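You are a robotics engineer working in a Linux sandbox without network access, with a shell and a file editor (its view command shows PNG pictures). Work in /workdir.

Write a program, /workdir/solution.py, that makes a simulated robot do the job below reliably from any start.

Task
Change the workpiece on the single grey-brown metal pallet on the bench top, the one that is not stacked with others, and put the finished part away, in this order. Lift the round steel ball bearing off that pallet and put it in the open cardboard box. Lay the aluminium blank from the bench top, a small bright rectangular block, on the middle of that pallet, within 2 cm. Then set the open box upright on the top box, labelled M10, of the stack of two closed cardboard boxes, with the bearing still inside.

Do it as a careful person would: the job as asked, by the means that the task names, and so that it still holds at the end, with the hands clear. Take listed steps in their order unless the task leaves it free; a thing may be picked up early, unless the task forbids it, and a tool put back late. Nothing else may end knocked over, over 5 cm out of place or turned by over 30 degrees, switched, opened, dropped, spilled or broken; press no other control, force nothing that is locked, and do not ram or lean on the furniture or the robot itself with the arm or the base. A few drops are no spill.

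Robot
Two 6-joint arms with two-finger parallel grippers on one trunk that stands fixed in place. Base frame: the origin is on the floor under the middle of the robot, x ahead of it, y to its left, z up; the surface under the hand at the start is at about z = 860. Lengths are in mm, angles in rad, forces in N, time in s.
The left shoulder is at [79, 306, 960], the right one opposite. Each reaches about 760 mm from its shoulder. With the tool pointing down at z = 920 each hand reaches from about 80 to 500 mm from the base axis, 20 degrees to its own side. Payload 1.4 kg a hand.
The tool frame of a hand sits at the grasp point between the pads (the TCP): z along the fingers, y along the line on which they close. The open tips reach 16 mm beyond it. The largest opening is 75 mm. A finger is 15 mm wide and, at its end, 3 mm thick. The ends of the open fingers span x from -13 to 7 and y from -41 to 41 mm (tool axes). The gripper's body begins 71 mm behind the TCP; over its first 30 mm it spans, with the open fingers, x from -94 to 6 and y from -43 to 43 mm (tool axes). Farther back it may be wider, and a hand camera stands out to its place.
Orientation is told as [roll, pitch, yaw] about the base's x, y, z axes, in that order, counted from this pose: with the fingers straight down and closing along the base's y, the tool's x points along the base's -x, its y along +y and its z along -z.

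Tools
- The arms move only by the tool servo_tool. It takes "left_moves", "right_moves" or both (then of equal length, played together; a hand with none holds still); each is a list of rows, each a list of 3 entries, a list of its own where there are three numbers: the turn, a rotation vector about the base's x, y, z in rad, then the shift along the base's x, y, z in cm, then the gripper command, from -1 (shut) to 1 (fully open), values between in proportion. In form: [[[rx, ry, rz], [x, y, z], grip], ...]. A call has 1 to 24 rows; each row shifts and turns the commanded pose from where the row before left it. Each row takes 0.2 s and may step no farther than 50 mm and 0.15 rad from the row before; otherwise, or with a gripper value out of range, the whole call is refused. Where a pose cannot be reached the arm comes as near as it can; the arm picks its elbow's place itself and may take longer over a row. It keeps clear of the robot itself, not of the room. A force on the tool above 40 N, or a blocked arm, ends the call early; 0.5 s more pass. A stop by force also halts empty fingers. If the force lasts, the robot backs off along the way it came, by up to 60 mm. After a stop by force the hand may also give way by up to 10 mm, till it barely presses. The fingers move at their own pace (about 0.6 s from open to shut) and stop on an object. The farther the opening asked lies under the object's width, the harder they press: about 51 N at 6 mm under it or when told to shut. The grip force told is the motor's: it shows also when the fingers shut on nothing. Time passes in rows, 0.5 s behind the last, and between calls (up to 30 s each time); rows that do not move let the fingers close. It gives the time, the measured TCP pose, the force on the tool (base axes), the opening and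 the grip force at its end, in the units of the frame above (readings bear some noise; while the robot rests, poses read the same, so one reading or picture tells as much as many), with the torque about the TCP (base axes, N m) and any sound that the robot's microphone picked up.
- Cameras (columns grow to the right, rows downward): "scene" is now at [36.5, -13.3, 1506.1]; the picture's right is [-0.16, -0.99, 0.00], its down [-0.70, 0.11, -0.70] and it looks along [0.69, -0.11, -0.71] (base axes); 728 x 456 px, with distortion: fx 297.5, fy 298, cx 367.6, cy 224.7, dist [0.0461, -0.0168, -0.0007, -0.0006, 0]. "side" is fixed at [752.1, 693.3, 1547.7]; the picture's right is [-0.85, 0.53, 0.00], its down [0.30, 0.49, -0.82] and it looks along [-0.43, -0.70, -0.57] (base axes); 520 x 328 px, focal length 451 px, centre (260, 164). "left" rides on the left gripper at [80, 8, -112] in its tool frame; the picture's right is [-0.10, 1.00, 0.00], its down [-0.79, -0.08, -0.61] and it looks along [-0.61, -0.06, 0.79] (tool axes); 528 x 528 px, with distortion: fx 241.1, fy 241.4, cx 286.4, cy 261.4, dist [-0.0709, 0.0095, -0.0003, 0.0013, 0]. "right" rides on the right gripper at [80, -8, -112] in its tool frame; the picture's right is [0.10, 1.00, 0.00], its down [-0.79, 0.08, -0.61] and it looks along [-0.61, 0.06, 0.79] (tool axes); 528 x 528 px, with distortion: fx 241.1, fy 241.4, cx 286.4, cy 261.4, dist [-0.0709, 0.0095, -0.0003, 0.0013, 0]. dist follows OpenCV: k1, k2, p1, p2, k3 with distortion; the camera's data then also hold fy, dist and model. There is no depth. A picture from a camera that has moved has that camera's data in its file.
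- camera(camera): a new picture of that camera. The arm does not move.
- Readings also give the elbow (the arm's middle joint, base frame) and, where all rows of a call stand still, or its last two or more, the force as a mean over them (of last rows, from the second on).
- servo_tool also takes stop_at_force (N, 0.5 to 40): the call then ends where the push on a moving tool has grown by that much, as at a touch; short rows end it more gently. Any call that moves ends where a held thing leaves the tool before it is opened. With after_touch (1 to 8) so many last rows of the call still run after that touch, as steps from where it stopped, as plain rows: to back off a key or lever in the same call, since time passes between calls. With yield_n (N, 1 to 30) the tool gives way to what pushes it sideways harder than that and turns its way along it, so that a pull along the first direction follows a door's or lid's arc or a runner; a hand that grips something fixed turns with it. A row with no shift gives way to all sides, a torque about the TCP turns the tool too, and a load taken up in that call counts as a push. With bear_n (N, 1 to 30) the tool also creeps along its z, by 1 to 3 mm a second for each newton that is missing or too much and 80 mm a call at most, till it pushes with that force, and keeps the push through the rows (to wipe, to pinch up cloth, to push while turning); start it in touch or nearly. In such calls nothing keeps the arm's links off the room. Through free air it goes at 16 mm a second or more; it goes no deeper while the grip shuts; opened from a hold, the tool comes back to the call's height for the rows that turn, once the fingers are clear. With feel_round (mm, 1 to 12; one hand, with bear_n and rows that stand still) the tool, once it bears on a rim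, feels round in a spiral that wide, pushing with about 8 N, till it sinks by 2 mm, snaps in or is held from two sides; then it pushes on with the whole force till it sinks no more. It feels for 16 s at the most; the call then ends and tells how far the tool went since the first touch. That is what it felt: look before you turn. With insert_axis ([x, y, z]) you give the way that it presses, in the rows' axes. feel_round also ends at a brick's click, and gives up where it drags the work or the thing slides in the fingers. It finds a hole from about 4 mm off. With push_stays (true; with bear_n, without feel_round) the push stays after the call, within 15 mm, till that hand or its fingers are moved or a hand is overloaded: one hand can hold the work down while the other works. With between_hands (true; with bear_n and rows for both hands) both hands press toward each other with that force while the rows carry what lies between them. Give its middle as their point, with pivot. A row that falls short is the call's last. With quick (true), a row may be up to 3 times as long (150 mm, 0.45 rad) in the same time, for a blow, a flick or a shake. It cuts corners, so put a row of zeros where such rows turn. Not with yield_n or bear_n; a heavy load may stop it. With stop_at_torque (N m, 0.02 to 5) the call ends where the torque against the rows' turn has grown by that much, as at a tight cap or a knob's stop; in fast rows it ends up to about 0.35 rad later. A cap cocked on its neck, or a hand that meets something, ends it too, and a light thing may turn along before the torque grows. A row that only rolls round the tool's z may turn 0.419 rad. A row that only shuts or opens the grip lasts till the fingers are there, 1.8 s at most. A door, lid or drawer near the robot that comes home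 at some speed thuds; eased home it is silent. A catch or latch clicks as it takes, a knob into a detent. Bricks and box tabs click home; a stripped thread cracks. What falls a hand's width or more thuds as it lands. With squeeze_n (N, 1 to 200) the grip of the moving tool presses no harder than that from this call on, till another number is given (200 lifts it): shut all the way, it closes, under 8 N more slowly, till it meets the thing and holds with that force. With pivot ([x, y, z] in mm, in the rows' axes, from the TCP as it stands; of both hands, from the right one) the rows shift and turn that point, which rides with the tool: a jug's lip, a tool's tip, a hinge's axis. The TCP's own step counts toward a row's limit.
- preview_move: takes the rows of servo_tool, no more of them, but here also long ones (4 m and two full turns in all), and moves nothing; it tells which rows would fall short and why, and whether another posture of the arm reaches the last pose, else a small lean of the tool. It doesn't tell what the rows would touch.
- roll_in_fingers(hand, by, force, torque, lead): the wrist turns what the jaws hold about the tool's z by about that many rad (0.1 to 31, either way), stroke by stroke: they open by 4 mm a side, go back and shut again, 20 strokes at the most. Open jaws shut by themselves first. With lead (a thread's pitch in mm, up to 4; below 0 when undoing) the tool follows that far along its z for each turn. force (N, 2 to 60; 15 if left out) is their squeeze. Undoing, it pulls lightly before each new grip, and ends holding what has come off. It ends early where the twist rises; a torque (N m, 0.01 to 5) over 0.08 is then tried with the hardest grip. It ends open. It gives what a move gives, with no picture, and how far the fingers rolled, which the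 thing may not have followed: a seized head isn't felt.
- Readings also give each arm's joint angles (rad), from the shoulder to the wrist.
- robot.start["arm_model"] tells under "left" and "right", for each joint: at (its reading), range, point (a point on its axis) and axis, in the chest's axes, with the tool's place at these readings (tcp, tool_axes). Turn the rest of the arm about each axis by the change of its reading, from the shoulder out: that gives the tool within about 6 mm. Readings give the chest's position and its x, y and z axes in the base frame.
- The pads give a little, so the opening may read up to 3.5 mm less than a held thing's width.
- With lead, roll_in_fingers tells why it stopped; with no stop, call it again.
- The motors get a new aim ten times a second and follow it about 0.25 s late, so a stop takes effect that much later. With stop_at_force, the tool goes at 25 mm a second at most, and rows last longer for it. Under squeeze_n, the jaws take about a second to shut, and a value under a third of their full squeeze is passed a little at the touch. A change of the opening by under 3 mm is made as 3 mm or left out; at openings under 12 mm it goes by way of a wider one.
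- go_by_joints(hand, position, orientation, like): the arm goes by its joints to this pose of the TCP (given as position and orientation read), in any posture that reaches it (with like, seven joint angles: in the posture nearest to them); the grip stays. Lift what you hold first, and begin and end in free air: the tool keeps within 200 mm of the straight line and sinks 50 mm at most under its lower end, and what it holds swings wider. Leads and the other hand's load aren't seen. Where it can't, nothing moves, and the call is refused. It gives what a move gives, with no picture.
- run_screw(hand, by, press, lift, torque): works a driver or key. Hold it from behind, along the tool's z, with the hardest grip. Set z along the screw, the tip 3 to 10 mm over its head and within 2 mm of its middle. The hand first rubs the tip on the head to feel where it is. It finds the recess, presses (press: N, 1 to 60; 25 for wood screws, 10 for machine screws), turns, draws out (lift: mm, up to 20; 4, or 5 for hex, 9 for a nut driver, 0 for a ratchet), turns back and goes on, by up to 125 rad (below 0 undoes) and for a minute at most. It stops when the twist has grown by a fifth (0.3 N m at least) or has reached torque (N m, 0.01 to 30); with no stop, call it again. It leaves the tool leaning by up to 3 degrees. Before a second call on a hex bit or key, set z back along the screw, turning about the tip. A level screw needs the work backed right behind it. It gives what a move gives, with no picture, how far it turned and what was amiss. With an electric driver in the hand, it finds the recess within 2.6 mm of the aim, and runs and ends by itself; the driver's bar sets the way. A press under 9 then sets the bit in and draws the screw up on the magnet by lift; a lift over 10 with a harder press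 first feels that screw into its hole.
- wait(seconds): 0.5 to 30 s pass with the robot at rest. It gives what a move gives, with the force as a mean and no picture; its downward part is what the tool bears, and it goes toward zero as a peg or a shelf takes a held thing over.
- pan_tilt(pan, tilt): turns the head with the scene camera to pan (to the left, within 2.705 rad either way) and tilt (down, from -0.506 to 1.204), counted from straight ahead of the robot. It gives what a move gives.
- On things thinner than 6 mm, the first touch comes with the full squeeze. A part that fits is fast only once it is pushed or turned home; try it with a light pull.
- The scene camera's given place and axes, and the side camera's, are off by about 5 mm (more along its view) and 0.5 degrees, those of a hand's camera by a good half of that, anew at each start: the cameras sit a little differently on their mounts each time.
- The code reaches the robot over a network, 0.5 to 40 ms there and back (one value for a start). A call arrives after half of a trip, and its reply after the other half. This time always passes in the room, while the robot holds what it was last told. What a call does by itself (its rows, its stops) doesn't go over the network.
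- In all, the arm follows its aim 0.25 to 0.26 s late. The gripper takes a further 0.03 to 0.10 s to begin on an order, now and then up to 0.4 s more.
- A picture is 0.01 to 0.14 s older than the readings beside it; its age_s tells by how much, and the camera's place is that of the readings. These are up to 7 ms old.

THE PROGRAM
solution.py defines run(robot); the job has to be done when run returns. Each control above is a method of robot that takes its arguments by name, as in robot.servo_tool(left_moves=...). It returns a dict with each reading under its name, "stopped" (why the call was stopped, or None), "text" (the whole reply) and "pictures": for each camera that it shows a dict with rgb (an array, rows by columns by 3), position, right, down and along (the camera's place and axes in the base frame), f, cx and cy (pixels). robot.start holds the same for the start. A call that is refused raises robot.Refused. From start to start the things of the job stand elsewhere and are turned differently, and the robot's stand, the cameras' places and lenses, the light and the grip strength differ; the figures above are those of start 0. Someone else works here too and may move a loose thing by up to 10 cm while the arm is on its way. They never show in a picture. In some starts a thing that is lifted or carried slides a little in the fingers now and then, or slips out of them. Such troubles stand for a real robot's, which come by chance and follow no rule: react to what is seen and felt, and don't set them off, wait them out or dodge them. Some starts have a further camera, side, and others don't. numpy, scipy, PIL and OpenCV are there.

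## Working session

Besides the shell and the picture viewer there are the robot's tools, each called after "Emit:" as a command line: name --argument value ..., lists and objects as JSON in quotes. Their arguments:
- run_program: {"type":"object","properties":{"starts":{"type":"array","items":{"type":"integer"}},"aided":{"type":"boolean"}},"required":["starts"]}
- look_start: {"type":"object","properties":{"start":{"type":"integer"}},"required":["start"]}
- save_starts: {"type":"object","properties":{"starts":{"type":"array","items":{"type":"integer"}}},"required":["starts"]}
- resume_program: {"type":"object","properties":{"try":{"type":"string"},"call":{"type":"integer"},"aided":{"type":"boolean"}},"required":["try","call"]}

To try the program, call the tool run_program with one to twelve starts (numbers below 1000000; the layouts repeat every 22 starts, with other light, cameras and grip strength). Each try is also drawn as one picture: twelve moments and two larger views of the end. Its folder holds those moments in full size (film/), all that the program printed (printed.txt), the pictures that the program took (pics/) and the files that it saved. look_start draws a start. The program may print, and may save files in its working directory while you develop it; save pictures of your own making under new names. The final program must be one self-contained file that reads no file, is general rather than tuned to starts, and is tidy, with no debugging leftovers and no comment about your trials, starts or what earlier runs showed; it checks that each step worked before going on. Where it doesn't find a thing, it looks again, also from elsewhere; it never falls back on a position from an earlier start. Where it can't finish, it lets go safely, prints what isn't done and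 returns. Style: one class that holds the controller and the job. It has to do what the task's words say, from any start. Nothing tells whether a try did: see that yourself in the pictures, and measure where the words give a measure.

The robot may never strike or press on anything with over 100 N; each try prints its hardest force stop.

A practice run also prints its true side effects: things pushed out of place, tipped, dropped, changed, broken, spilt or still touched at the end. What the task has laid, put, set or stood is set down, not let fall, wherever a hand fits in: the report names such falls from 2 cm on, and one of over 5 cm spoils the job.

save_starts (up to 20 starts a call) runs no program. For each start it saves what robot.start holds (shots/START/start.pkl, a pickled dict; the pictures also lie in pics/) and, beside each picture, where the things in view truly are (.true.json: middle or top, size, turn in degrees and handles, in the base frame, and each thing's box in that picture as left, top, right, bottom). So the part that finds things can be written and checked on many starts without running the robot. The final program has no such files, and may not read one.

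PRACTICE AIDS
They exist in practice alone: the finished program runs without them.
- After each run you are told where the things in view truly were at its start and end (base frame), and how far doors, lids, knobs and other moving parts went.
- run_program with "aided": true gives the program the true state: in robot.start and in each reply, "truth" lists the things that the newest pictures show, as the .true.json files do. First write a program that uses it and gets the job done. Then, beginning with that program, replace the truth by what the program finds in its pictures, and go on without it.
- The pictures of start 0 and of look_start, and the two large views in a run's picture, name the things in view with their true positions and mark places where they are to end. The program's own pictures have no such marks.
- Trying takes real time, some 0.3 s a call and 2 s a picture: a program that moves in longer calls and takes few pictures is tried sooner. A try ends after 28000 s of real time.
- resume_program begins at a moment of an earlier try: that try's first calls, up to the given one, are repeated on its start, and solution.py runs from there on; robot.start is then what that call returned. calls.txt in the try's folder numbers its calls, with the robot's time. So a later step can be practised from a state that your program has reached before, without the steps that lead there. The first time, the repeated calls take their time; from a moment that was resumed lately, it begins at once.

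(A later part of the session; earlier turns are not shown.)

```bash
cd /workdir/dev && cat p1_head.py p2_see.py
```

```text
"""Change the workpiece on the single pallet and put the finished part away.

The head camera finds the things; the hand cameras refine their places and, in the
same filter, the errors of the arms and of the camera mounts.  Every move is checked
against a model of the arm and the things, and every step is checked in a picture.
Lengths are in mm, angles in rad, poses are 4 x 4 matrices in the base frame.
"""
from types import SimpleNamespace

import cv2
import numpy as np
from scipy import ndimage
from scipy.spatial.transform import Rotation

DEG = np.pi / 180
BENCH = 860.0
BEARING_STEP, BLANK_STEP, BOX_STEP = "bearing into the box", "blank onto the pallet", "box onto the stack"
ROUNDS = 20
SIDES = {"left": 1, "right": -1}
FULL_OPENING = 75.0
FINGERS_DOWN = np.diag([-1.0, 1.0, -1.0])

# Arm: base turn, shoulder, elbow, wrist pitch, wrist yaw, roll.
UPPER_ARM, FOREARM, WRIST = 264.0, np.array([245.0, 0.0, 60.0]), 74.0
WRIST_TO_TCP = np.array([44.0, 0.0, 166.3])
HAND_CAMERA = np.array([80.0, 0.0, -112.0])
JOINT_LOW = np.array([-2.5, -1.5, 0.55, -1.53, -1.53, -2.05])
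JOINT_HIGH = np.array([2.5, 2.05, 3.0, 1.53, 1.53, 2.05])
JOINT_WEIGHT = np.array([1, 1, 0.5, 1, 1, 1])

# Cross sections of the hand in tool axes: z, x from, x to, and thickness or half width.
FINGER = [(16, -5, 5, 3), (0, -18, 5, 8), (-20, -34, 5, 15), (-42, -62, 5, 25),
          (-55, -95, 5, 37), (-71, -95, 5, 37)]
PALM = [(-71, -94, 6, 45), (-101, -94, 6, 45), (-102, -74, -14, 30), (-150, -74, -14, 30)]
# Outline of a finger as its own camera sees it: x, distance from the pad, z.
FINGER_INNER = [(0, 0, 16.4), (-16, 0, 1.4), (-27, 0, -13.6), (-40.5, 0, -33.6)]
FINGER_OUTER = [(3, 5.5, 12.4), (3, 8.5, -3.6), (3, 15.6, -23.6), (3, 24, -43.6)]

# Length, width and height of the things; their frames lie in the middle of their foot.
SIZES = {"top box": (200, 130, 70), "lower box": (200, 130, 70), "box": (200, 160, 80),
         "pallet": (215, 200, 32), "blank": (60, 40, 20), "bearing": (52, 52, 15)}
WALL = 4.0
PALLET_CHAMFER = 21.0
SEAL_RADII = (16.5, 22.3)

# Grasps: the lowest corner of a fingertip and the spot that pinches small things, in tool axes.
TIP, PINCH = np.array([4.0, 0.0, 16.0]), np.array([-3.0, 0.0, 8.0])
TIP_GAP = {"bearing": 2.5, "blank": 4.0}
GRIP_DEPTH = 26.0
WALL_OPENING = 44.0
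CARRY_GAP = 30.0
SAFE_MARGIN = 80.0
SKID = 4.0


def turn(axis, angle):
    """Rotation matrices about axis 0, 1 or 2 for an angle or an array of angles."""
    angle = np.asarray(angle, float)
    i, j = (axis + 1) % 3, (axis + 2) % 3
    out = np.zeros(angle.shape + (3, 3))
    out[..., axis, axis] = 1
    out[..., i, i] = out[..., j, j] = np.cos(angle)
    out[..., j, i] = np.sin(angle)
    out[..., i, j] = -np.sin(angle)
    return out


def pose(place=(0, 0, 0), axes=np.eye(3)):
    place, axes = np.asarray(place, float), np.asarray(axes, float)
    out = np.zeros(np.broadcast_shapes(place.shape[:-1], axes.shape[:-2]) + (4, 4))
    out[..., :3, :3], out[..., :3, 3], out[..., 3, 3] = axes, place, 1
    return out


def tool_axes(heading, tilt):
    """Axes of a tool that closes level and leans by tilt from straight down toward heading."""
    return turn(2, heading) @ turn(1, -np.asarray(tilt)) @ FINGERS_DOWN


def nudged(frame, step):
    """The frame shifted by step[:3] and turned about its origin by step[3:]."""
    return pose(frame[:3, 3] + step[:3], Rotation.from_rotvec(step[3:]).as_matrix() @ frame[:3, :3])


def difference(start, end):
    """The step that nudges start to end."""
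    spin = Rotation.from_matrix(end[:3, :3] @ start[:3, :3].T).as_rotvec()
    return np.r_[end[:3, 3] - start[:3, 3], spin]


def near(first, second, shift, spin):
    step = difference(first, second)
    return np.linalg.norm(step[:3]) < shift and np.linalg.norm(step[3:]) < spin


def raised(frame, height):
    return pose(np.multiply.outer(height, (0, 0, 1))) @ frame


def backed_off(tool, up, back=0.0, lean=0.0):
    """Tool poses lifted by up, drawn back against their heading and leaning further by lean."""
    ahead = np.cross(tool[..., :3, 1], (0, 0, 1))
    place = tool[..., :3, 3] + np.multiply.outer(up, (0, 0, 1)) - np.asarray(back)[..., None] * ahead
    return pose(place, tool[..., :3, :3] @ turn(1, -np.asarray(lean)))


def tilt_of(frame):
    """The angle between a frame's z and the vertical, up or down."""
    return np.arccos(np.minimum(np.abs(frame[..., 2, 2]), 1))


def yaw_of(frame):
    return np.arctan2(frame[..., 1, 0], frame[..., 0, 0])


def levelled(frame):
    return pose(frame[:3, 3], turn(2, yaw_of(frame)))


def outward(frame, points):
    """Points given in the frame, in the base frame."""
    return np.asarray(points, float) @ np.swapaxes(frame[..., :3, :3], -1, -2) + frame[..., None, :3, 3]


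def inward(frame, points):
    """Points given in the base frame, in the frame."""
    return (np.asarray(points, float) - frame[..., None, :3, 3]) @ frame[..., :3, :3]


def unit(vectors):
    return vectors / np.maximum(np.linalg.norm(vectors, axis=-1, keepdims=True), 1e-9)


def arm_base(hand):
    return np.array([60.0, 300.0 * SIDES[hand], 960.0])


def forward(hand, joints):
    """Elbow frame, wrist pitch joint, wrist frame and tool pose at these joint angles."""
    swing, shoulder, elbow, pitch, yaw, roll = np.moveaxis(joints, -1, 0)
    plane = turn(2, swing)
    at_elbow = arm_base(hand) + plane @ [20, 0, 0] + plane @ turn(1, shoulder) @ [0, 0, UPPER_ARM]
    forearm = plane @ turn(1, shoulder + elbow - np.pi / 2)
    at_pitch = at_elbow + forearm @ FOREARM
    link = plane @ turn(1, shoulder + elbow + pitch - np.pi)
    at_wrist = at_pitch + link @ [0, 0, -WRIST]
    axes = link @ turn(0, yaw) @ turn(2, roll) @ FINGERS_DOWN
    return pose(at_elbow, forearm), at_pitch, pose(at_wrist, link), pose(at_wrist + axes @ WRIST_TO_TCP, axes)


def inverse(hand, tool):
    """Joint angles for tool poses; out of reach, the elbow angle falls under its range."""
    x, y, z = np.moveaxis(tool[..., :3, 3] - tool[..., :3, :3] @ WRIST_TO_TCP - arm_base(hand), -1, 0)
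    swing = np.arctan2(y, x)
    rest = turn(2, -swing) @ tool[..., :3, :3] @ FINGERS_DOWN
    lean = np.arctan2(rest[..., 0, 2], rest[..., 2, 2])
    out, up = np.hypot(x, y) - 20 + WRIST * np.sin(lean), z + WRIST * np.cos(lean)
    lower = np.linalg.norm(FOREARM)
    cosine = (out ** 2 + up ** 2 - UPPER_ARM ** 2 - lower ** 2) / (2 * UPPER_ARM * lower)
    bend = np.arccos(np.clip(cosine, -1, 1))
    shoulder = np.arctan2(out, up) - np.arctan2(lower * np.sin(bend), UPPER_ARM + lower * np.cos(bend))
    elbow = bend + np.arctan2(FOREARM[2], FOREARM[0])
    return np.stack([swing, shoulder, elbow, np.pi + lean - shoulder - elbow,
                     np.arcsin(np.clip(-rest[..., 1, 2], -1, 1)),
                     np.arctan2(rest[..., 1, 0], rest[..., 1, 1])], -1)


def rectangle(length, width):
    return np.array([(1, 1), (-1, 1), (-1, -1), (1, -1)]) * (length / 2, width / 2)


def circle(radius, count=24):
    angles = np.arange(count) * 2 * np.pi / count
    return radius * np.c_[np.cos(angles), np.sin(angles)]


def outline(name):
    """Corners of a thing as seen from above, counter-clockwise."""
    length, width, _ = SIZES[name]
    if name == "bearing":
        return circle(length / 2)
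    if name == "pallet":
        cut = 2 * PALLET_CHAMFER
        corners = np.r_[rectangle(length - cut, width), rectangle(length, width - cut)]
        return corners[np.argsort(np.arctan2(corners[:, 1], corners[:, 0]))]
    return rectangle(length, width)


def at_height(corners, z):
    return np.c_[corners, np.full(len(corners), float(z))]


def upper_face(name, axes):
    """Corners of the face of a thing that looks up when it is turned to these axes."""
    size, axis = np.array(SIZES[name]), np.abs(axes[2]).argmax()
    if name != "blank":
        return at_height(outline(name), size[2])
    corners = np.insert(rectangle(*np.delete(size, axis)), axis, np.sign(axes[2, axis]) * size[axis] / 2, 1)
    return corners + (0, 0, size[2] / 2)


def loop(points):
    return list(zip(points, np.roll(points, -1, 0)))


def ring(corners, z):
    return loop(at_height(corners, z))


def posts(corners, low, high):
    return list(zip(at_height(corners, low), at_height(corners, high)))


def edge_samples(lines, spacing, dark_side=None):
    """Rows of point, piece of edge and, where known, the direction to the edge's dark side."""
    rows = []
    for start, end in np.array(lines, float):
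        count = max(1, round(np.linalg.norm(end - start) / spacing))
        for share in (np.arange(count) + 0.5) / count:
            point = start + share * (end - start)
            rows.append([point, (end - start) / count, dark_side(point) if dark_side else np.zeros(3)])
    return np.array(rows)


def model_edges(name):
    length, width, height = SIZES[name]
    corners = outline(name)
    if name == "bearing":
        inner, outer = (ring(circle(radius), 0) + ring(circle(radius), height) for radius in SEAL_RADII)
        return np.r_[edge_samples(inner, 9, lambda p: unit(p * (1, 1, 0))),
                     edge_samples(outer, 9, lambda p: unit(p * (-1, -1, 0)))]
    lines = ring(corners, height)
    if name != "pallet":
        lines += ring(corners, 0) + posts(corners, 0, height)
    if name == "box":
        inside = rectangle(length - 2 * WALL, width - 2 * WALL)
        lines += ring(inside, height) + ring(inside, WALL) + posts(inside, WALL, height)
    return edge_samples(lines, 3 if name == "blank" else 7)


def finger_edges(opening):
    rows = []
    for side in (-1, 1):
        for border, inside in ((FINGER_INNER, (0, side, 0)), (FINGER_OUTER, (0, -side, 0))):
            points = (np.array(border, float) + (0, opening / 2, 0)) * (1, side, 1)
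            rows.append(edge_samples(list(zip(points, points[1:])), 2.5, lambda _, way=inside: way))
    return np.concatenate(rows)


def model_blocks(name):
    """The thing as blocks: rows of middle and half size."""
    x, y, z = np.array(SIZES[name]) / 2
    w = WALL / 2
    if name == "box":
        return np.array([[(0, 0, w), (x, y, w)]] + [[(s * (x - w), 0, z), (w, y, z)] for s in (-1, 1)]
                        + [[(0, s * (y - w), z), (x, w, z)] for s in (-1, 1)])
    if name == "pallet":
        return np.array([[(0, 0, z), (x - PALLET_CHAMFER, y, z)], [(0, 0, z), (x, y - PALLET_CHAMFER, z)]])
    return np.array([[(0, 0, z), (x, y, z)]])


def hand_sections(opening):
    """The two fingers and the palm, each as a stack of four-cornered cross sections."""
    def section(z, x0, x1, y0, y1):
        return [(x0, y0, z), (x1, y0, z), (x1, y1, z), (x0, y1, z)]
    fingers = [[section(z, x0, x1, side * opening / 2, side * (opening / 2 + thick))
                for z, x0, x1, thick in FINGER] for side in (-1, 1)]
    palm = [section(z, x0, x1, -half, half) for z, x0, x1, half in PALM]
    return [np.array(part, float) for part in fingers + [palm]]


def hand_points(opening):
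    """Points all over the fingers and the palm, in tool axes."""
    points = []
    for part in hand_sections(opening):
        for front, back in zip(part, part[1:]):
            for share in np.linspace(0, 1, int(np.abs(back - front).max() / 16) + 1, endpoint=False):
                corners = front + share * (back - front)
                points += [corners, edge_samples(loop(corners), 22)[:, 0]]
    return np.concatenate(points)


def body_points(name):
    """Points on the foot and top outlines of a thing."""
    corners = outline(name)
    lines = ring(corners, 0) + ring(corners, SIZES[name][2])
    return np.r_[np.array(lines)[:, 0], edge_samples(lines, 16)[:, 0]]


def foot_of(name, frame):
    """The height of a thing's lowest point."""
    return outward(frame, BODIES[name])[:, 2].min()


def distance_to(name, frame, points):
    """Distance of points from a thing; negative inside it."""
    local = (points - frame[:3, 3]) @ frame[:3, :3]
    nearest = np.inf
    for middle, half in BLOCKS[name]:
        beyond = np.abs(local - middle) - half
        nearest = np.minimum(nearest, np.linalg.norm(np.maximum(beyond, 0), axis=-1) + np.minimum(beyond.max(-1), 0))
    return nearest


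def line(start, end, count):
    """Poses on the straight way from start to end, both included."""
    step = difference(start, end)
    share = np.linspace(0, 1, count)[:, None]
    return pose(start[:3, 3] + share * step[:3], Rotation.from_rotvec(share * step[3:]).as_matrix() @ start[:3, :3])


def combinations(*choices):
    return [grid.ravel() for grid in np.meshgrid(*choices, indexing="ij")]


EDGES = {name: model_edges(name) for name in SIZES}
BLOCKS = {name: model_blocks(name) for name in SIZES}
BODIES = {name: body_points(name) for name in SIZES}

# The filter's state, six numbers to a slot, and how well each is known at first.
SLOTS = ["scene mount"] + [f"{hand} {part}" for hand in SIDES for part in ("joints", "drift", "mount")] + list(SIZES)
SLOT = {name: slice(6 * i, 6 * i + 6) for i, name in enumerate(SLOTS)}
FIRST_SPREAD = {"scene mount": (5, 5, 8, 0.6 * DEG, 0.6 * DEG, 0.6 * DEG),
                "joints": np.array([0.7, 0.7, 1.0, 2.5, 2.5, 2.0]) * DEG,
                "drift": (5, 5, 7, 0.4 * DEG, 0.4 * DEG, 0.4 * DEG),
                "mount": (3, 3, 4, 0.35 * DEG, 0.35 * DEG, 0.35 * DEG)}

# How much less sure the filter gets of an arm that moves, of a resting thing, and of a held one that creeps or slides.
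DRIFT = (2, 2, 2, 0.4 * DEG, 0.4 * DEG, 0.4 * DEG)
RESTLESS = (1.5, 1.5, 0, 0, 0, 0.7 * DEG)
CREEP = (1.5, 1, 1.5, 0.8 * DEG, 1 * DEG, 0.8 * DEG)
SLIDE = (7, 1.5, 7, 2.5 * DEG, 5 * DEG, 2.5 * DEG)

# Finding: the middle and size of the searched area, and how well a thing has to suit a picture.
WORK_AREA = (600, 0), (720, 1240)
FARTHEST = 810.0
GOOD_FIT, CLOSE_FIT, CLEAR_GAIN = 0.55, 0.8, 4.0
PLAIN_VIEW = 130.0
LEAST_WORTH = {"top box": 1.6, "box": 1.6, "pallet": 1.42, "blank": 1.58, "bearing": 1.45}
HEAD_VIEWS = [(0.0, 0.9), (-0.35, 0.75), (0.35, 0.75)]

# A part that has fallen may lean or stand on edge, somewhere in an area round the place of its fall.
TIPPED = 20 * DEG
FALL_AREAS = {"bearing": (400, 400), "blank": (170, 170)}
TIPPED_AXES = {
    "bearing": [turn(2, way * DEG) @ turn(1, tilt * DEG) for way in range(0, 360, 15) for tilt in (42, 58, 74, 90)],
    "blank": [turn(axis, tilt * DEG) for axis in (0, 1) for tilt in (34, 52, 70, 90)]}

# Moving: mm to a row, and where the hands wait and look out.
SLOW, STEADY, BRISK = 12.0, 22.0, 40.0
PARKS = {hand: pose((210, 490 * side, 1080), tool_axes(50 * DEG * side, 20 * DEG)) for hand, side in SIDES.items()}
LOOKOUTS = {"left": pose((330, 200, 1130), tool_axes(-25 * DEG, 35 * DEG)),
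            "right": pose((330, -200, 1100), tool_axes(25 * DEG, 30 * DEG))}


class PalletChange:
    """The controller and the job.

    A step that doesn't go as planned raises RuntimeError.  The hands then put back what they hold,
    the bench is looked over anew, and the work goes on from what is seen.
    """

    def __init__(self, robot):
        self.robot = robot
< truncated lines 365-525 >
... points)
            way = inward(frame, eye[None, :3, 3]) - local
            way[np.abs(way) < 1e-6] = 1e-6
            for middle, half in BLOCKS.get(name, ()):
                a, b = (middle - half + 0.3 - local) / way, (middle + half - 0.3 - local) / way
                behind |= np.maximum(np.minimum(a, b).max(1), 0) < np.minimum(np.maximum(a, b).min(1), 1)
        return behind

    def visible_edges(self, view, eye, frames, names):
        """The edge samples of these models that the camera can see, with their owners' numbers."""
        samples, owners = [], []
        for number, name in enumerate(names):
            rows = finger_edges(self.readings[view.camera + "_gripper_width"]) if name == "fingers" else EDGES[name]
            rows = rows @ frames[name][:3, :3].T
            rows[:, 0] += frames[name][:3, 3]
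            local = inward(eye, rows[:, 0])
            pixels = self.project(view, eye, rows[:, 0])
            shown = (local[:, 2] > 20) & (np.hypot(local[:, 0], local[:, 1]) < 1.6 * local[:, 2])
            shown &= np.all((pixels > 4) & (pixels < np.array(view.covered.shape[::-1]) - 5), 1)
            if name != "fingers":
                shown[shown] = ~view.covered[pixels[shown, 1].astype(int), pixels[shown, 0].astype(int)]
            shown[shown] = ~self.hidden(rows[shown, 0], eye, frames)
            samples.append(rows[shown])
            owners.append(np.full(shown.sum(), number))
        return np.concatenate(samples), np.concatenate(owners)

    def in_plain_view(self, view, name):
        """Whether a picture has to show long stretches of a thing's edges, if it is where it is thought to be."""
        eye = self.camera_pose(view)
        samples, _ = self.visible_edges(view, eye, self.things, [name])
        pieces = self.project(view, eye, samples[:, 0] + samples[:, 1]) - self.project(view, eye, samples[:, 0])
        return np.linalg.norm(pieces, axis=1).sum() > PLAIN_VIEW

    def match_edges(self, view, eye, samples, reach):
        """Search across each edge sample, up to reach pixels, for the edge in the picture."""
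        points = samples[:, 0]
        pixels = self.project(view, eye, points)
        piece = (self.project(view, eye, points + 0.01 * samples[:, 1]) - pixels) * 100
        along = unit(piece)
        across = along[:, ::-1] * (-1, 1)
        darker = np.sign(((self.project(view, eye, points + 0.01 * samples[:, 2]) - pixels) * across).sum(1))
        offsets = np.arange(-reach - 1, reach + 1.1, 0.5)
        profile = 0
        for aside in (-1.5, 0, 1.5):
            grid = ((pixels + aside * along)[:, None] + offsets[:, None] * across[:, None]).astype(np.float32)
            profile = profile + cv2.remap(view.tones, grid, None, cv2.INTER_LINEAR, borderMode=cv2.BORDER_REPLICATE) / 3
        slope, offsets = profile[:, 2:] - profile[:, :-2], offsets[1:-1]
        strength = np.where(darker[:, None] == 0, np.linalg.norm(slope, axis=2), -darker[:, None] * slope[..., 0])
        before, here, after = strength[:, :-2], strength[:, 1:-1], strength[:, 2:]
        faint = max(0.015, 1.6 * view.grain)
        clarity = np.where((here >= before) & (here >= after) & (here > faint), here / (np.abs(here) + 3 * faint), 0)
        best = np.arange(len(points)), (clarity * np.exp(-0.5 * (offsets[1:-1] / reach) ** 2)).argmax(1)
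        curve = np.minimum(before[best] - 2 * here[best] + after[best], -1e-6)
        miss = offsets[1:-1][best[1]] + np.clip(0.25 * (before[best] - after[best]) / curve, -0.25, 0.25)
        pull = np.stack([((self.project(view, eye, points + step) - pixels) * across).sum(1) / 0.01
                         for step in 0.01 * np.eye(3)], 1)
        return SimpleNamespace(miss=miss, clarity=clarity[best], pull=pull, length=np.linalg.norm(piece, axis=1),
                               spot=pixels + miss[:, None] * across, along=along, across=across)

    @staticmethod
    def own_length(match):
        """The length of picture edge that falls to each sample; samples on the same stretch share it."""
        along, across = (np.abs(way @ match.spot.T - (way * match.spot).sum(1)[:, None])
                         for way in (match.along, match.across))
        same = (across < 1.5) & (np.abs(match.along @ match.along.T) > 0.9)
        shorter = np.minimum.outer(match.length, match.length)
        overlap = np.clip(np.add.outer(match.length, match.length) / 2 - along, 0, shorter)
        return match.length ** 2 / np.maximum((same * overlap).sum(1), match.length + 1e-6)

    def refine(self, view, names, frames, certainty, steps, widest):
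        """Move the camera and the named models from these steps on till their edges fit."""
        for reach in [r for r in (24, 16, 10, 6, 4, 3, 3) if r <= max(widest, 4)] + [0]:
            moved = {**self.things, **{name: nudged(frame, step)
                                       for name, frame, step in zip(names, frames[1:], steps.reshape(-1, 6)[1:])}}
            eye = nudged(frames[0], steps[:6])
            samples, owners = self.visible_edges(view, eye, moved, names)
            if len(samples) < 8:
                return None
            match = self.match_edges(view, eye, samples, reach or 3)
            tolerance = 0.6 + 0.3 * np.linalg.norm(match.pull, axis=1)
            if not reach:
                break
            effect = np.zeros((len(samples), len(steps)))
            effect[:, :6] = -np.c_[match.pull, np.cross(samples[:, 0] - eye[:3, 3], match.pull)]
            for number, name in enumerate(names):
                own = owners == number
                lever = samples[own, 0] - moved[name][:3, 3]
                effect[own, 6 * number + 6:6 * number + 12] = np.c_[match.pull[own], np.cross(lever, match.pull[own])]
            scale = np.maximum(tolerance, reach / 5)
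            trust = match.clarity * np.minimum(match.length / 8, 1)
            change = np.zeros(len(steps))
            for _ in range(6):
                weight = trust / (scale ** 2 + (match.miss - effect @ change) ** 2)
                information = effect.T @ (effect * weight[:, None]) + certainty
                change = np.linalg.solve(information, effect.T @ (weight * match.miss) - certainty @ steps)
            steps = steps + change
        fits = (match.clarity > 0) * np.exp(-0.5 * (match.miss / (1.3 * tolerance)) ** 2)
        length = np.bincount(owners, match.length, len(names))
        share = np.bincount(owners, match.length * fits, len(names)) / np.maximum(length, 1)
        support = np.minimum(self.own_length(match) / 8, 4) * (fits * (0.5 + match.clarity) - 0.4)
        merit = support.sum() - 0.5 * steps @ certainty @ steps
        return SimpleNamespace(steps=steps, information=information, merit=merit,
                               share=dict(zip(names, share)), length=dict(zip(names, length)))

    def fit(self, view, names):
        """The best fit of the named things to a picture, given what is known so far."""
        def own_frames(errors):
            tool = [self.true_pose(view.camera, errors=errors)] if view.camera in SIDES else []
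            return [self.camera_pose(view, errors)] + tool

        frames = own_frames(self.errors)
        link = np.r_[self.sensitivity(own_frames, view.camera), np.zeros((6 * len(names), len(self.covariance)))]
        for name in names:
            link[6 * len(frames):6 * len(frames) + 6, SLOT[name]] = np.eye(6)
            frames.append(self.things[name])
        names = ["fingers"] * (view.camera in SIDES) + list(names)
        prior = link @ self.covariance @ link.T
        prior += np.diag(np.tile([0.3 ** 2] * 3 + [(0.03 * DEG) ** 2] * 3, len(frames)))
        certainty = np.linalg.inv(prior)

        guesses = self.random.standard_normal((24, len(prior))) @ np.linalg.cholesky(prior).T
        guesses[0] = 0
        doubt = self.pixel_doubt(view, names, frames, guesses)
        tries = [self.refine(view, names, frames, certainty, guess, (2 + number % 2) * doubt)
                 for number, guess in enumerate(guesses[:int(np.clip(1.5 * doubt, 3, 24))])]
        tries.append(self.refine(view, names, frames, certainty, guesses[0], 4))
        best = max((found for found in tries if found), key=lambda found: found.merit, default=None)
        if best:
            best.gain, best.prior = self.covariance @ link.T @ certainty, prior
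        return best

    def pixel_doubt(self, view, names, frames, guesses):
        """By how many pixels the least certain model in view may be off."""
        samples, owners = self.visible_edges(view, frames[0], {**self.things, **dict(zip(names, frames[1:]))}, names)
        doubt = 2.0
        for number in set(owners):
            frame = frames[number + 1]
            local = inward(frame, samples[owners == number, 0])
            pixels = [self.project(view, nudged(frames[0], guess[0]), outward(nudged(frame, guess[number + 1]), local))
                      for guess in guesses.reshape(len(guesses), -1, 6)]
            doubt = max(doubt, np.median(np.linalg.norm(np.std(pixels, 0), axis=1)))
        return doubt

    def accept(self, found):
        """Take a fit into the state."""
        change = found.gain @ found.steps
        self.covariance -= found.gain @ (found.prior - np.linalg.inv(found.information)) @ found.gain.T
        self.covariance = (self.covariance + self.covariance.T) / 2
        for name in self.errors:
            self.errors[name] = self.errors[name] + change[SLOT[name]]
        for name in self.things:
            self.things[name] = nudged(self.things[name], change[SLOT[name]])

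    # ------------------------------------------------------------------ finding things from the head

    def top_view(self, view, height, region, scale):
        """A region of the picture as seen from straight above on the plane at this height."""
        x, y = (centre + np.arange(-span / 2, span / 2, scale) for centre, span in zip(*region))
        points = np.stack([*np.meshgrid(x, y, indexing="ij"), np.full((len(x), len(y)), float(height))], -1)
        grid = self.project(view, self.camera_pose(view), points).astype(np.float32)
        tones = cv2.remap(view.tones, grid, None, cv2.INTER_LINEAR, borderMode=cv2.BORDER_REPLICATE)
        shown = cv2.remap((~view.covered).astype(np.uint8), grid, None, cv2.INTER_NEAREST) > 0
        return SimpleNamespace(points=points, light=tones[..., 0], warmth=tones[..., 1], shown=shown, scale=scale)

    def bench_tone(self, view):
        """Lightness and warmth of the bare bench top."""
        top = self.top_view(view, BENCH, ((600, 0), (360, 700)), 5)
        shown = top.shown | (top.shown.sum() < 50)
        light, warmth = top.light[shown], top.warmth[shown]
        cool = (warmth <= np.percentile(warmth, 60)) & (light >= np.percentile(light, 30))
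        return np.median(light[cool]), np.median(warmth[cool])

    def candidates(self, view, name, rest, region, others):
        """The likeliest poses of a thing that is as high and as tipped as the pose rest, with their scores."""
        corners = outward(rest, upper_face(name, rest[:3, :3]))
        face = corners.mean(0)
        top = self.top_view(view, face[2], region, {"blank": 1.5, "bearing": 2.0}.get(name, 3.0))
        top.shown &= ~self.hidden(top.points.reshape(-1, 3), self.camera_pose(view), others).reshape(top.shown.shape)
        if name == "bearing":
            angles, scores = np.zeros(1), [self.ring_score(view, top, rest[:3, :3])]
        else:
            light, warmth = self.bench_tone(view)
            light, warmth = top.light - light, top.warmth - warmth
            colour = {"pallet": np.minimum(warmth - 0.1, 0.7 - warmth) / 0.08,
                      "blank": np.minimum(light / 0.15, (0.3 - warmth) / 0.1)}.get(name, (warmth - 0.6) / 0.1)
            colour = (np.clip(colour, -1, 1) * top.shown * (tilt_of(rest) < TIPPED)).astype(np.float32)
            angles = np.linspace(0, np.pi if np.ptp(corners[:, 2]) < 1 else 2 * np.pi, 45, endpoint=False)
            sight = top.points.mean((0, 1)) - self.camera_pose(view)[:3, 3]
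            flatten = np.c_[np.eye(2), -sight[:2] / sight[2]]
            scores = self.outline_scores(top, corners - face, flatten @ turn(2, angles), colour)
        score, angle = np.max(scores, 0), angles[np.argmax(scores, 0)]
        found = []
        for _ in range(4):
            cell = np.unravel_index(score.argmax(), score.shape)
            found.append((score[cell], pose(top.points[cell] - face, turn(2, angle[cell])) @ rest))
            cv2.circle(score, (int(cell[1]), int(cell[0])), int(20 / top.scale), -9, -1)
        return found

    @staticmethod
    def outline_scores(top, corners, mappings, colour):
        """For each mapping of a face into a top view, how well its outline and colour suit each place there."""
        gx, gy = (np.dstack([cv2.Sobel(tone, cv2.CV_32F, dx, 1 - dx) for tone in (top.light, top.warmth)]) / 8
                  for dx in (0, 1))
        power = (gx ** 2 + gy ** 2).sum(2) + (0.012 * top.scale) ** 2
        lines = [cv2.GaussianBlur(part.sum(2) / power * top.shown, (0, 0), 1.0)
                 for part in (gx ** 2 - gy ** 2, 2 * gx * gy)]
        rim = edge_samples(loop(corners), top.scale / 2)
        reach = int(np.abs(mappings @ corners.T).max() / top.scale) + 6
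        scores = []
        for mapping in mappings:
            points, pieces = rim[:, 0] @ mapping.T, rim[:, 1] @ mapping.T
            cells = np.round(points / top.scale).astype(int) + reach
            double = 2 * np.arctan2(pieces[:, 1], pieces[:, 0]) + np.pi
            kernels = np.zeros((3, 2 * reach + 1, 2 * reach + 1), np.float32)
            np.add.at(kernels[0], tuple(cells.T), np.cos(double) / len(cells))
            np.add.at(kernels[1], tuple(cells.T), np.sin(double) / len(cells))
            cv2.fillConvexPoly(kernels[2], cv2.convexHull(cells[:, ::-1].astype(np.int32)), 1)
            around = cv2.dilate(kernels[2], np.ones((9, 9), np.uint8)) - kernels[2]
            kernels[2] = 0.3 * kernels[2] / kernels[2].sum() - 0.15 * around / around.sum()
            scores.append(sum(cv2.filter2D(image, -1, kernel) for image, kernel in zip(lines + [colour], kernels)))
        return scores

    def ring_score(self, view, top, axes):
        """How much each place of a top view looks like the middle of the bearing's dark seal, turned to these axes."""
        eye, light = self.camera_pose(view), view.tones[..., 0].T
        facing = top.shown & (unit(eye[:3, 3] - top.points) @ axes[:, 2] > 0.25)
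        score, middles = np.zeros(facing.shape), top.points[facing]
        for way in at_height(circle(1.0, 12), 0) @ axes.T:
            inner, seal, outer = (
                ndimage.map_coordinates(light, self.project(view, eye, middles + radius * way).T, order=1)
                for radius in (SEAL_RADII[0] - 2, np.mean(SEAL_RADII), SEAL_RADII[1] + 2))
            score[facing] += np.clip([inner - seal, outer - seal], -0.12, 0.12).mean(0) / 0.12 / 12
        return score
```

```bash
cd /workdir/dev && cat p4_look.py
```

```text
    # ------------------------------------------------------------------ looking

    def support_of(self, name, frame=None):
        """What a thing rests on, by its known pose or by this one; None if on nothing."""
        frame = self.things.get(name) if frame is None else frame
        if frame is None:
            return None
        for support, height in self.resting_heights(name).items():
            if abs(foot_of(name, frame) - height) < 8:
                if support not in self.things:
                    return support
                local = inward(self.things[support], frame[None, :3, 3])[0]
                if np.all(np.abs(local[:2]) < np.array(SIZES[support][:2]) / 2):
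                    return support
        return None

    def resting_heights(self, name):
        """What a thing may rest on, with the height of its foot there."""
        if name == "top box":
            return {"stack": BENCH + SIZES["lower box"][2]}
        supports = {"bearing": ("box", "pallet"), "blank": ("box", "pallet"), "box": ("top box",)}.get(name, ())
        heights = {support: self.things[support][2, 3] + (WALL if support == "box" else SIZES[support][2])
                   for support in supports if support in self.things}
        return {**heights, "bench": BENCH}

    def confirm(self, view):
        """Fit the known things to a picture; the names of those that it shows where they were expected."""
        eye = self.camera_pose(view)
        names = [name for name in self.things if len(self.visible_edges(view, eye, self.things, [name])[0]) > 4]
        while names:
            found = self.fit(view, names)
            if not found:
                break
            poor = [name for name in names if found.share[name] < GOOD_FIT]
            if not poor:
                self.accept(found)
                return {name for name in names if found.length[name] > 30}
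            worst = min(found.share[name] for name in poor)
            names = [name for name in names if name not in poor or found.share[name] > worst + 0.15]
        return set()

    def search(self, view, name, attitudes, area, others):
        """Scored poses of a thing in these attitudes, on whatever it may rest and clear of others, the best first."""
        found = []
        for support, foot in self.resting_heights(name).items():
            region = (self.things[support][:2, 3], (300, 300)) if support in self.things and name != "box" else area
            for axes in attitudes:
                rest = pose((0, 0, foot - foot_of(name, pose(axes=axes))), axes)
                for score, frame in self.candidates(view, name, rest, region, others):
                    body = outward(frame, BODIES[name])
                    free = all(distance_to(other, place, body).min() > -9 for other, place in others.items())
                    distance = min(np.linalg.norm(frame[:3, 3] - arm_base(hand)) for hand in SIDES)
                    inside = np.all(np.abs(frame[:2, 3] - area[0]) <= np.divide(area[1], 2))
                    if free and inside and distance < FARTHEST and self.support_of(name, frame) == support:
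                        found.append((score, frame))
        return sorted(found, key=lambda entry: -entry[0])[:12]

    def adopt(self, view, name, found):
        """Take a thing to be at the one of the scored poses that fits best; if none fits, nothing changes."""
        things, covariance = dict(self.things), self.covariance.copy()
        best, best_fit, best_worth = None, None, LEAST_WORTH[name]
        for score, frame in found:
            if score + 1 > best_worth:
                self.suppose(name, frame)
                fit = self.fit(view, [name])
                share, length = (CLOSE_FIT, PLAIN_VIEW) if self.tipped(name) else (GOOD_FIT, 0)
                if fit and fit.length[name] > length and fit.share[name] > max(share, best_worth - score):
                    best, best_fit, best_worth = frame, fit, score + fit.share[name]
        self.things, self.covariance = things, covariance
        if best is not None:
            contents = self.contents() if name == "box" else {}
            self.suppose(name, best)
            self.accept(best_fit)
            for inside, place in contents.items():
                self.suppose(inside, self.things["box"] @ place)
        return best is not None

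    def find(self, view, name, seen):
        """Search a picture for a thing; a hand's camera also searches for a fallen part tipped."""
        others = {other: self.things[other] for other in seen}
        found = self.search(view, name, [np.eye(3)], WORK_AREA, others)
        if name in self.fallen and view.camera in SIDES:
            place = self.things.get(name, self.fallen[name])[:2, 3]
            found += self.search(view, name, TIPPED_AXES[name], (place, FALL_AREAS[name]), others)
        return self.adopt(view, name, found)

    def tipped(self, name):
        return name in self.things and tilt_of(self.things[name]) > TIPPED

    def contents(self):
        """The things in the open box, with their poses in it."""
        return {name: np.linalg.inv(self.things["box"]) @ frame
                for name, frame in self.things.items() if self.support_of(name) == "box"}

    def find_lower_box(self, view):
        """The lower box lies under the top box, turned as the picture shows best."""
        def merit(frame):
            self.suppose("lower box", frame, 4.0, 8 * DEG)
            found = self.fit(view, ["lower box"])
            return found.merit if found else -np.inf
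        under = raised(self.things["top box"], -SIZES["lower box"][2])
        turned = under @ pose((0, 0, 0), turn(2, np.arange(0, 180, 15) * DEG))
        self.suppose("lower box", max(turned, key=merit), 4.0, 8 * DEG)
        self.confirm(view)

    def allow_slide(self, view, hand):
        """Take the held thing to have slid only where that suits the picture clearly better."""
        covariance = self.covariance.copy()
        firm = self.fit(view, [self.held[hand].name])
        self.slacken(hand, SLIDE)
        loose = self.fit(view, [self.held[hand].name])
        if firm and (not loose or loose.merit < firm.merit + CLEAR_GAIN):
            self.covariance = covariance

    def look(self, camera, *wanted):
        """Refine what is known from a new picture and search it for wanted things; the names of all seen."""
        view = self.view = self.take_view(camera)
        carried = {held.name: hand for hand, held in self.held.items() if held}
        for name in self.without(self.things, *carried):
            self.loosen(name, np.multiply(RESTLESS, 1 if name in wanted else 0.3))
        for hand in carried.values():
            self.allow_slide(view, hand)
        seen = self.confirm(view)
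        for name in wanted:
            if name not in seen and name not in carried and self.find(view, name, seen):
                seen |= {name} | self.confirm(view)
        for name, hand in carried.items():
            if name in seen:
                self.held[hand].grip = np.linalg.inv(self.true_pose(hand)) @ self.things[name]
            else:
                self.carry_along(hand)
        return seen

    def survey(self):
        """Find all things anew with the head, and look from elsewhere for what is missing; True if all are found."""
        for name, frame in list(self.things.items()):
            self.suppose(name, frame, 5.0, 2 * DEG)
        missing = [name for name in SIZES if name != "lower box" and not self.tipped(name)]
        for number, (pan, tilt) in enumerate(HEAD_VIEWS):
            self.readings.update(self.robot.pan_tilt(pan=pan, tilt=tilt))
            missing = self.still_missing("scene", missing)
            if "top box" in self.things and "lower box" not in self.things:
                self.find_lower_box(self.view)
            if not number:
                self.chart_bench(self.view)
            if not missing:
                return True
        for hand in ("right", "left"):
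            for tool in self.viewpoints(hand, missing):
                self.travel(hand, tool)
                missing = self.still_missing(hand, missing)
                if not missing:
                    break
            self.park(hand)
            if not missing:
                return True
        self.things = self.without(self.things, *missing)
        print("Cannot find the " + " or the ".join(missing))
        return False

    def viewpoints(self, hand, missing):
        """Tool poses for looks at where a part fell, over the bench, into the open box and behind it."""
        def around(spot):
            for swing, slant in ((0, 25), (-55, 45), (45, 45)):
                yield self.plan_peer(hand, np.r_[spot[:2], BENCH], swing * SIDES[hand] * DEG, slant * DEG)

        for name in set(missing) & set(self.fallen):
            yield from around(self.fallen[name][:3, 3])
        yield LOOKOUTS[hand]
        if "box" in self.things:
            yield self.plan_peer(hand, raised(self.things["box"], SIZES["box"][2])[:3, 3], 0.0, 0.0)
            if "pallet" in self.things:
                yield from around((self.things["box"] + self.things["pallet"])[:3, 3] / 2)

    def still_missing(self, camera, names):
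        """Look for these things; those that are neither seen nor known to be hidden by the open box."""
        seen = self.look(camera, *names)
        return [name for name in names
                if name not in seen and self.support_of(name) != "box" and name != self.support_of("box")]

    def chart_bench(self, view):
        """Note for each place how far it is from the bench's edge and from clutter; stains and shadows don't count."""
        top = self.top_view(view, BENCH, WORK_AREA, 4.0)
        slope = np.hypot(*(cv2.Sobel(top.light, cv2.CV_32F, dx, 1 - dx) for dx in (0, 1))) / 8 / top.scale
        known = self.hidden(top.points.reshape(-1, 3) + (0, 0, 1), self.camera_pose(view), self.things)
        from_known = ndimage.distance_transform_edt(~known.reshape(slope.shape)) * top.scale
        odd = (slope > 0.012) | (np.abs(top.warmth - self.bench_tone(view)[1]) > 0.3) | ~top.shown
        patches, count = ndimage.label(odd & (from_known > 12), np.ones((3, 3)))
        clutter = (np.bincount(patches.ravel()) > 30) & (ndimage.maximum(from_known, patches, range(count + 1)) > 55)
        patches, _ = ndimage.label((patches == 0) | ~clutter[patches])
        top.margin = ndimage.distance_transform_edt(patches == np.bincount(patches[patches > 0]).argmax()) * top.scale
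        self.chart = top

    def bench_margin(self, points):
        """How far points lie inside the bare bench top."""
        cells = np.round((points[..., :2] - self.chart.points[0, 0, :2]) / self.chart.scale).astype(int)
        cells = np.clip(cells, 0, np.array(self.chart.margin.shape) - 1)
        return self.chart.margin[cells[..., 0], cells[..., 1]]

    def gauge(self, hand):
        """Learn the errors of an arm and its camera from a look over the bench from high up."""
        for part in ("joints", "drift", "mount"):
            self.forget(f"{hand} {part}", FIRST_SPREAD[part])
        self.travel(hand, LOOKOUTS[hand])
        if not any(len(self.look(hand)) > 2 for _ in range(3)):
            raise RuntimeError(f"the {hand} hand's camera doesn't make out the things")
        self.gauged.add(hand)

    # ------------------------------------------------------------------ moving

    def servo(self, hand, steps):
        """Play steps, each a shift and a turn, with the grip as it was last set."""
        grip = 2 * self.opening[hand] / FULL_OPENING - 1
        for first in range(0, len(steps), 24):
            part = np.array(steps[first:first + 24])
            rows = [[step[3:].tolist(), (step[:3] / 10).tolist(), grip] for step in part]
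            self.readings.update(self.robot.servo_tool(**{hand + "_moves": rows}))
            travelled = np.linalg.norm(part * (1, 1, 1, 150, 150, 150), axis=1).sum()
            self.loosen(hand + " drift", np.multiply(DRIFT, np.sqrt(0.03 + travelled / 200)))
            if self.held[hand]:
                self.carry_along(hand)
            if self.readings["stopped"]:
                raise RuntimeError(f"the {hand} hand was stopped: {self.readings['stopped']}")

    def move(self, hand, way, pace):
        """Take the tool through these poses, by at most pace mm to a row."""
        reads = [self.read_pose(hand)] + [self.reading_for(hand, tool) for tool in way]
        steps = []
        for start, end in zip(reads, reads[1:]):
            step = difference(start, end)
            count = int(max(np.linalg.norm(step[:3]), 300 * np.linalg.norm(step[3:])) / pace) + 1
            steps += [step / count] * count
        self.servo(hand, steps)

    def settle(self, hand, target, tolerance=2.0):
        """Make up for what the soft joints leave undone."""
        for number in range(4):
            miss = difference(self.true_pose(hand), target)
            off = max(np.linalg.norm(miss[:3]), 90 * np.linalg.norm(miss[3:]))
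            if off < tolerance or number == 3:
                break
            self.move(hand, [target], SLOW)
        if off > 14:
            raise RuntimeError(f"the {hand} hand stays {off:.0f} mm off its aim")

    def reach(self, hand, target, tolerance=2.0):
        self.move(hand, [target], SLOW)
        self.settle(hand, target, tolerance)

    def travel(self, hand, goal):
        self.move(hand, self.route(hand, goal), STEADY if self.held[hand] else BRISK)
        self.settle(hand, goal, 6.0)

    def set_opening(self, hand, opening):
        self.opening[hand] = min(opening, FULL_OPENING)
        self.servo(hand, [np.zeros(6)])

    def width(self, hand):
        return self.readings[hand + "_gripper_width"]

    def withdraw(self, hand):
        """Leave the work by the way that was noted on going in."""
        way, self.way_out[hand] = self.way_out[hand], []
        if way:
            self.move(hand, way, SLOW)
            self.settle(hand, way[-1], 7.0)

    def park(self, hand):
        self.withdraw(hand)
        if np.linalg.norm(difference(self.read_pose(hand), PARKS[hand])[:3]) > 40:
            self.move(hand, self.route(hand, PARKS[hand]), BRISK)

    def lower_till_rest(self, hand, expected, deepest):
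        """Sink in small steps till the tool no longer follows; above the expected height, make sure of it."""
        heights = [self.true_pose(hand)[2, 3]]
        while heights[-1] > deepest:
            self.servo(hand, [np.array([0, 0, -3.0, 0, 0, 0])])
            heights.append(self.true_pose(hand)[2, 3])
            steps = 2 if heights[-1] < expected + 5 else 4
            if len(heights) > steps and heights[-1 - steps] - heights[-1] < 1.1 * steps:
                return True
        return False
```

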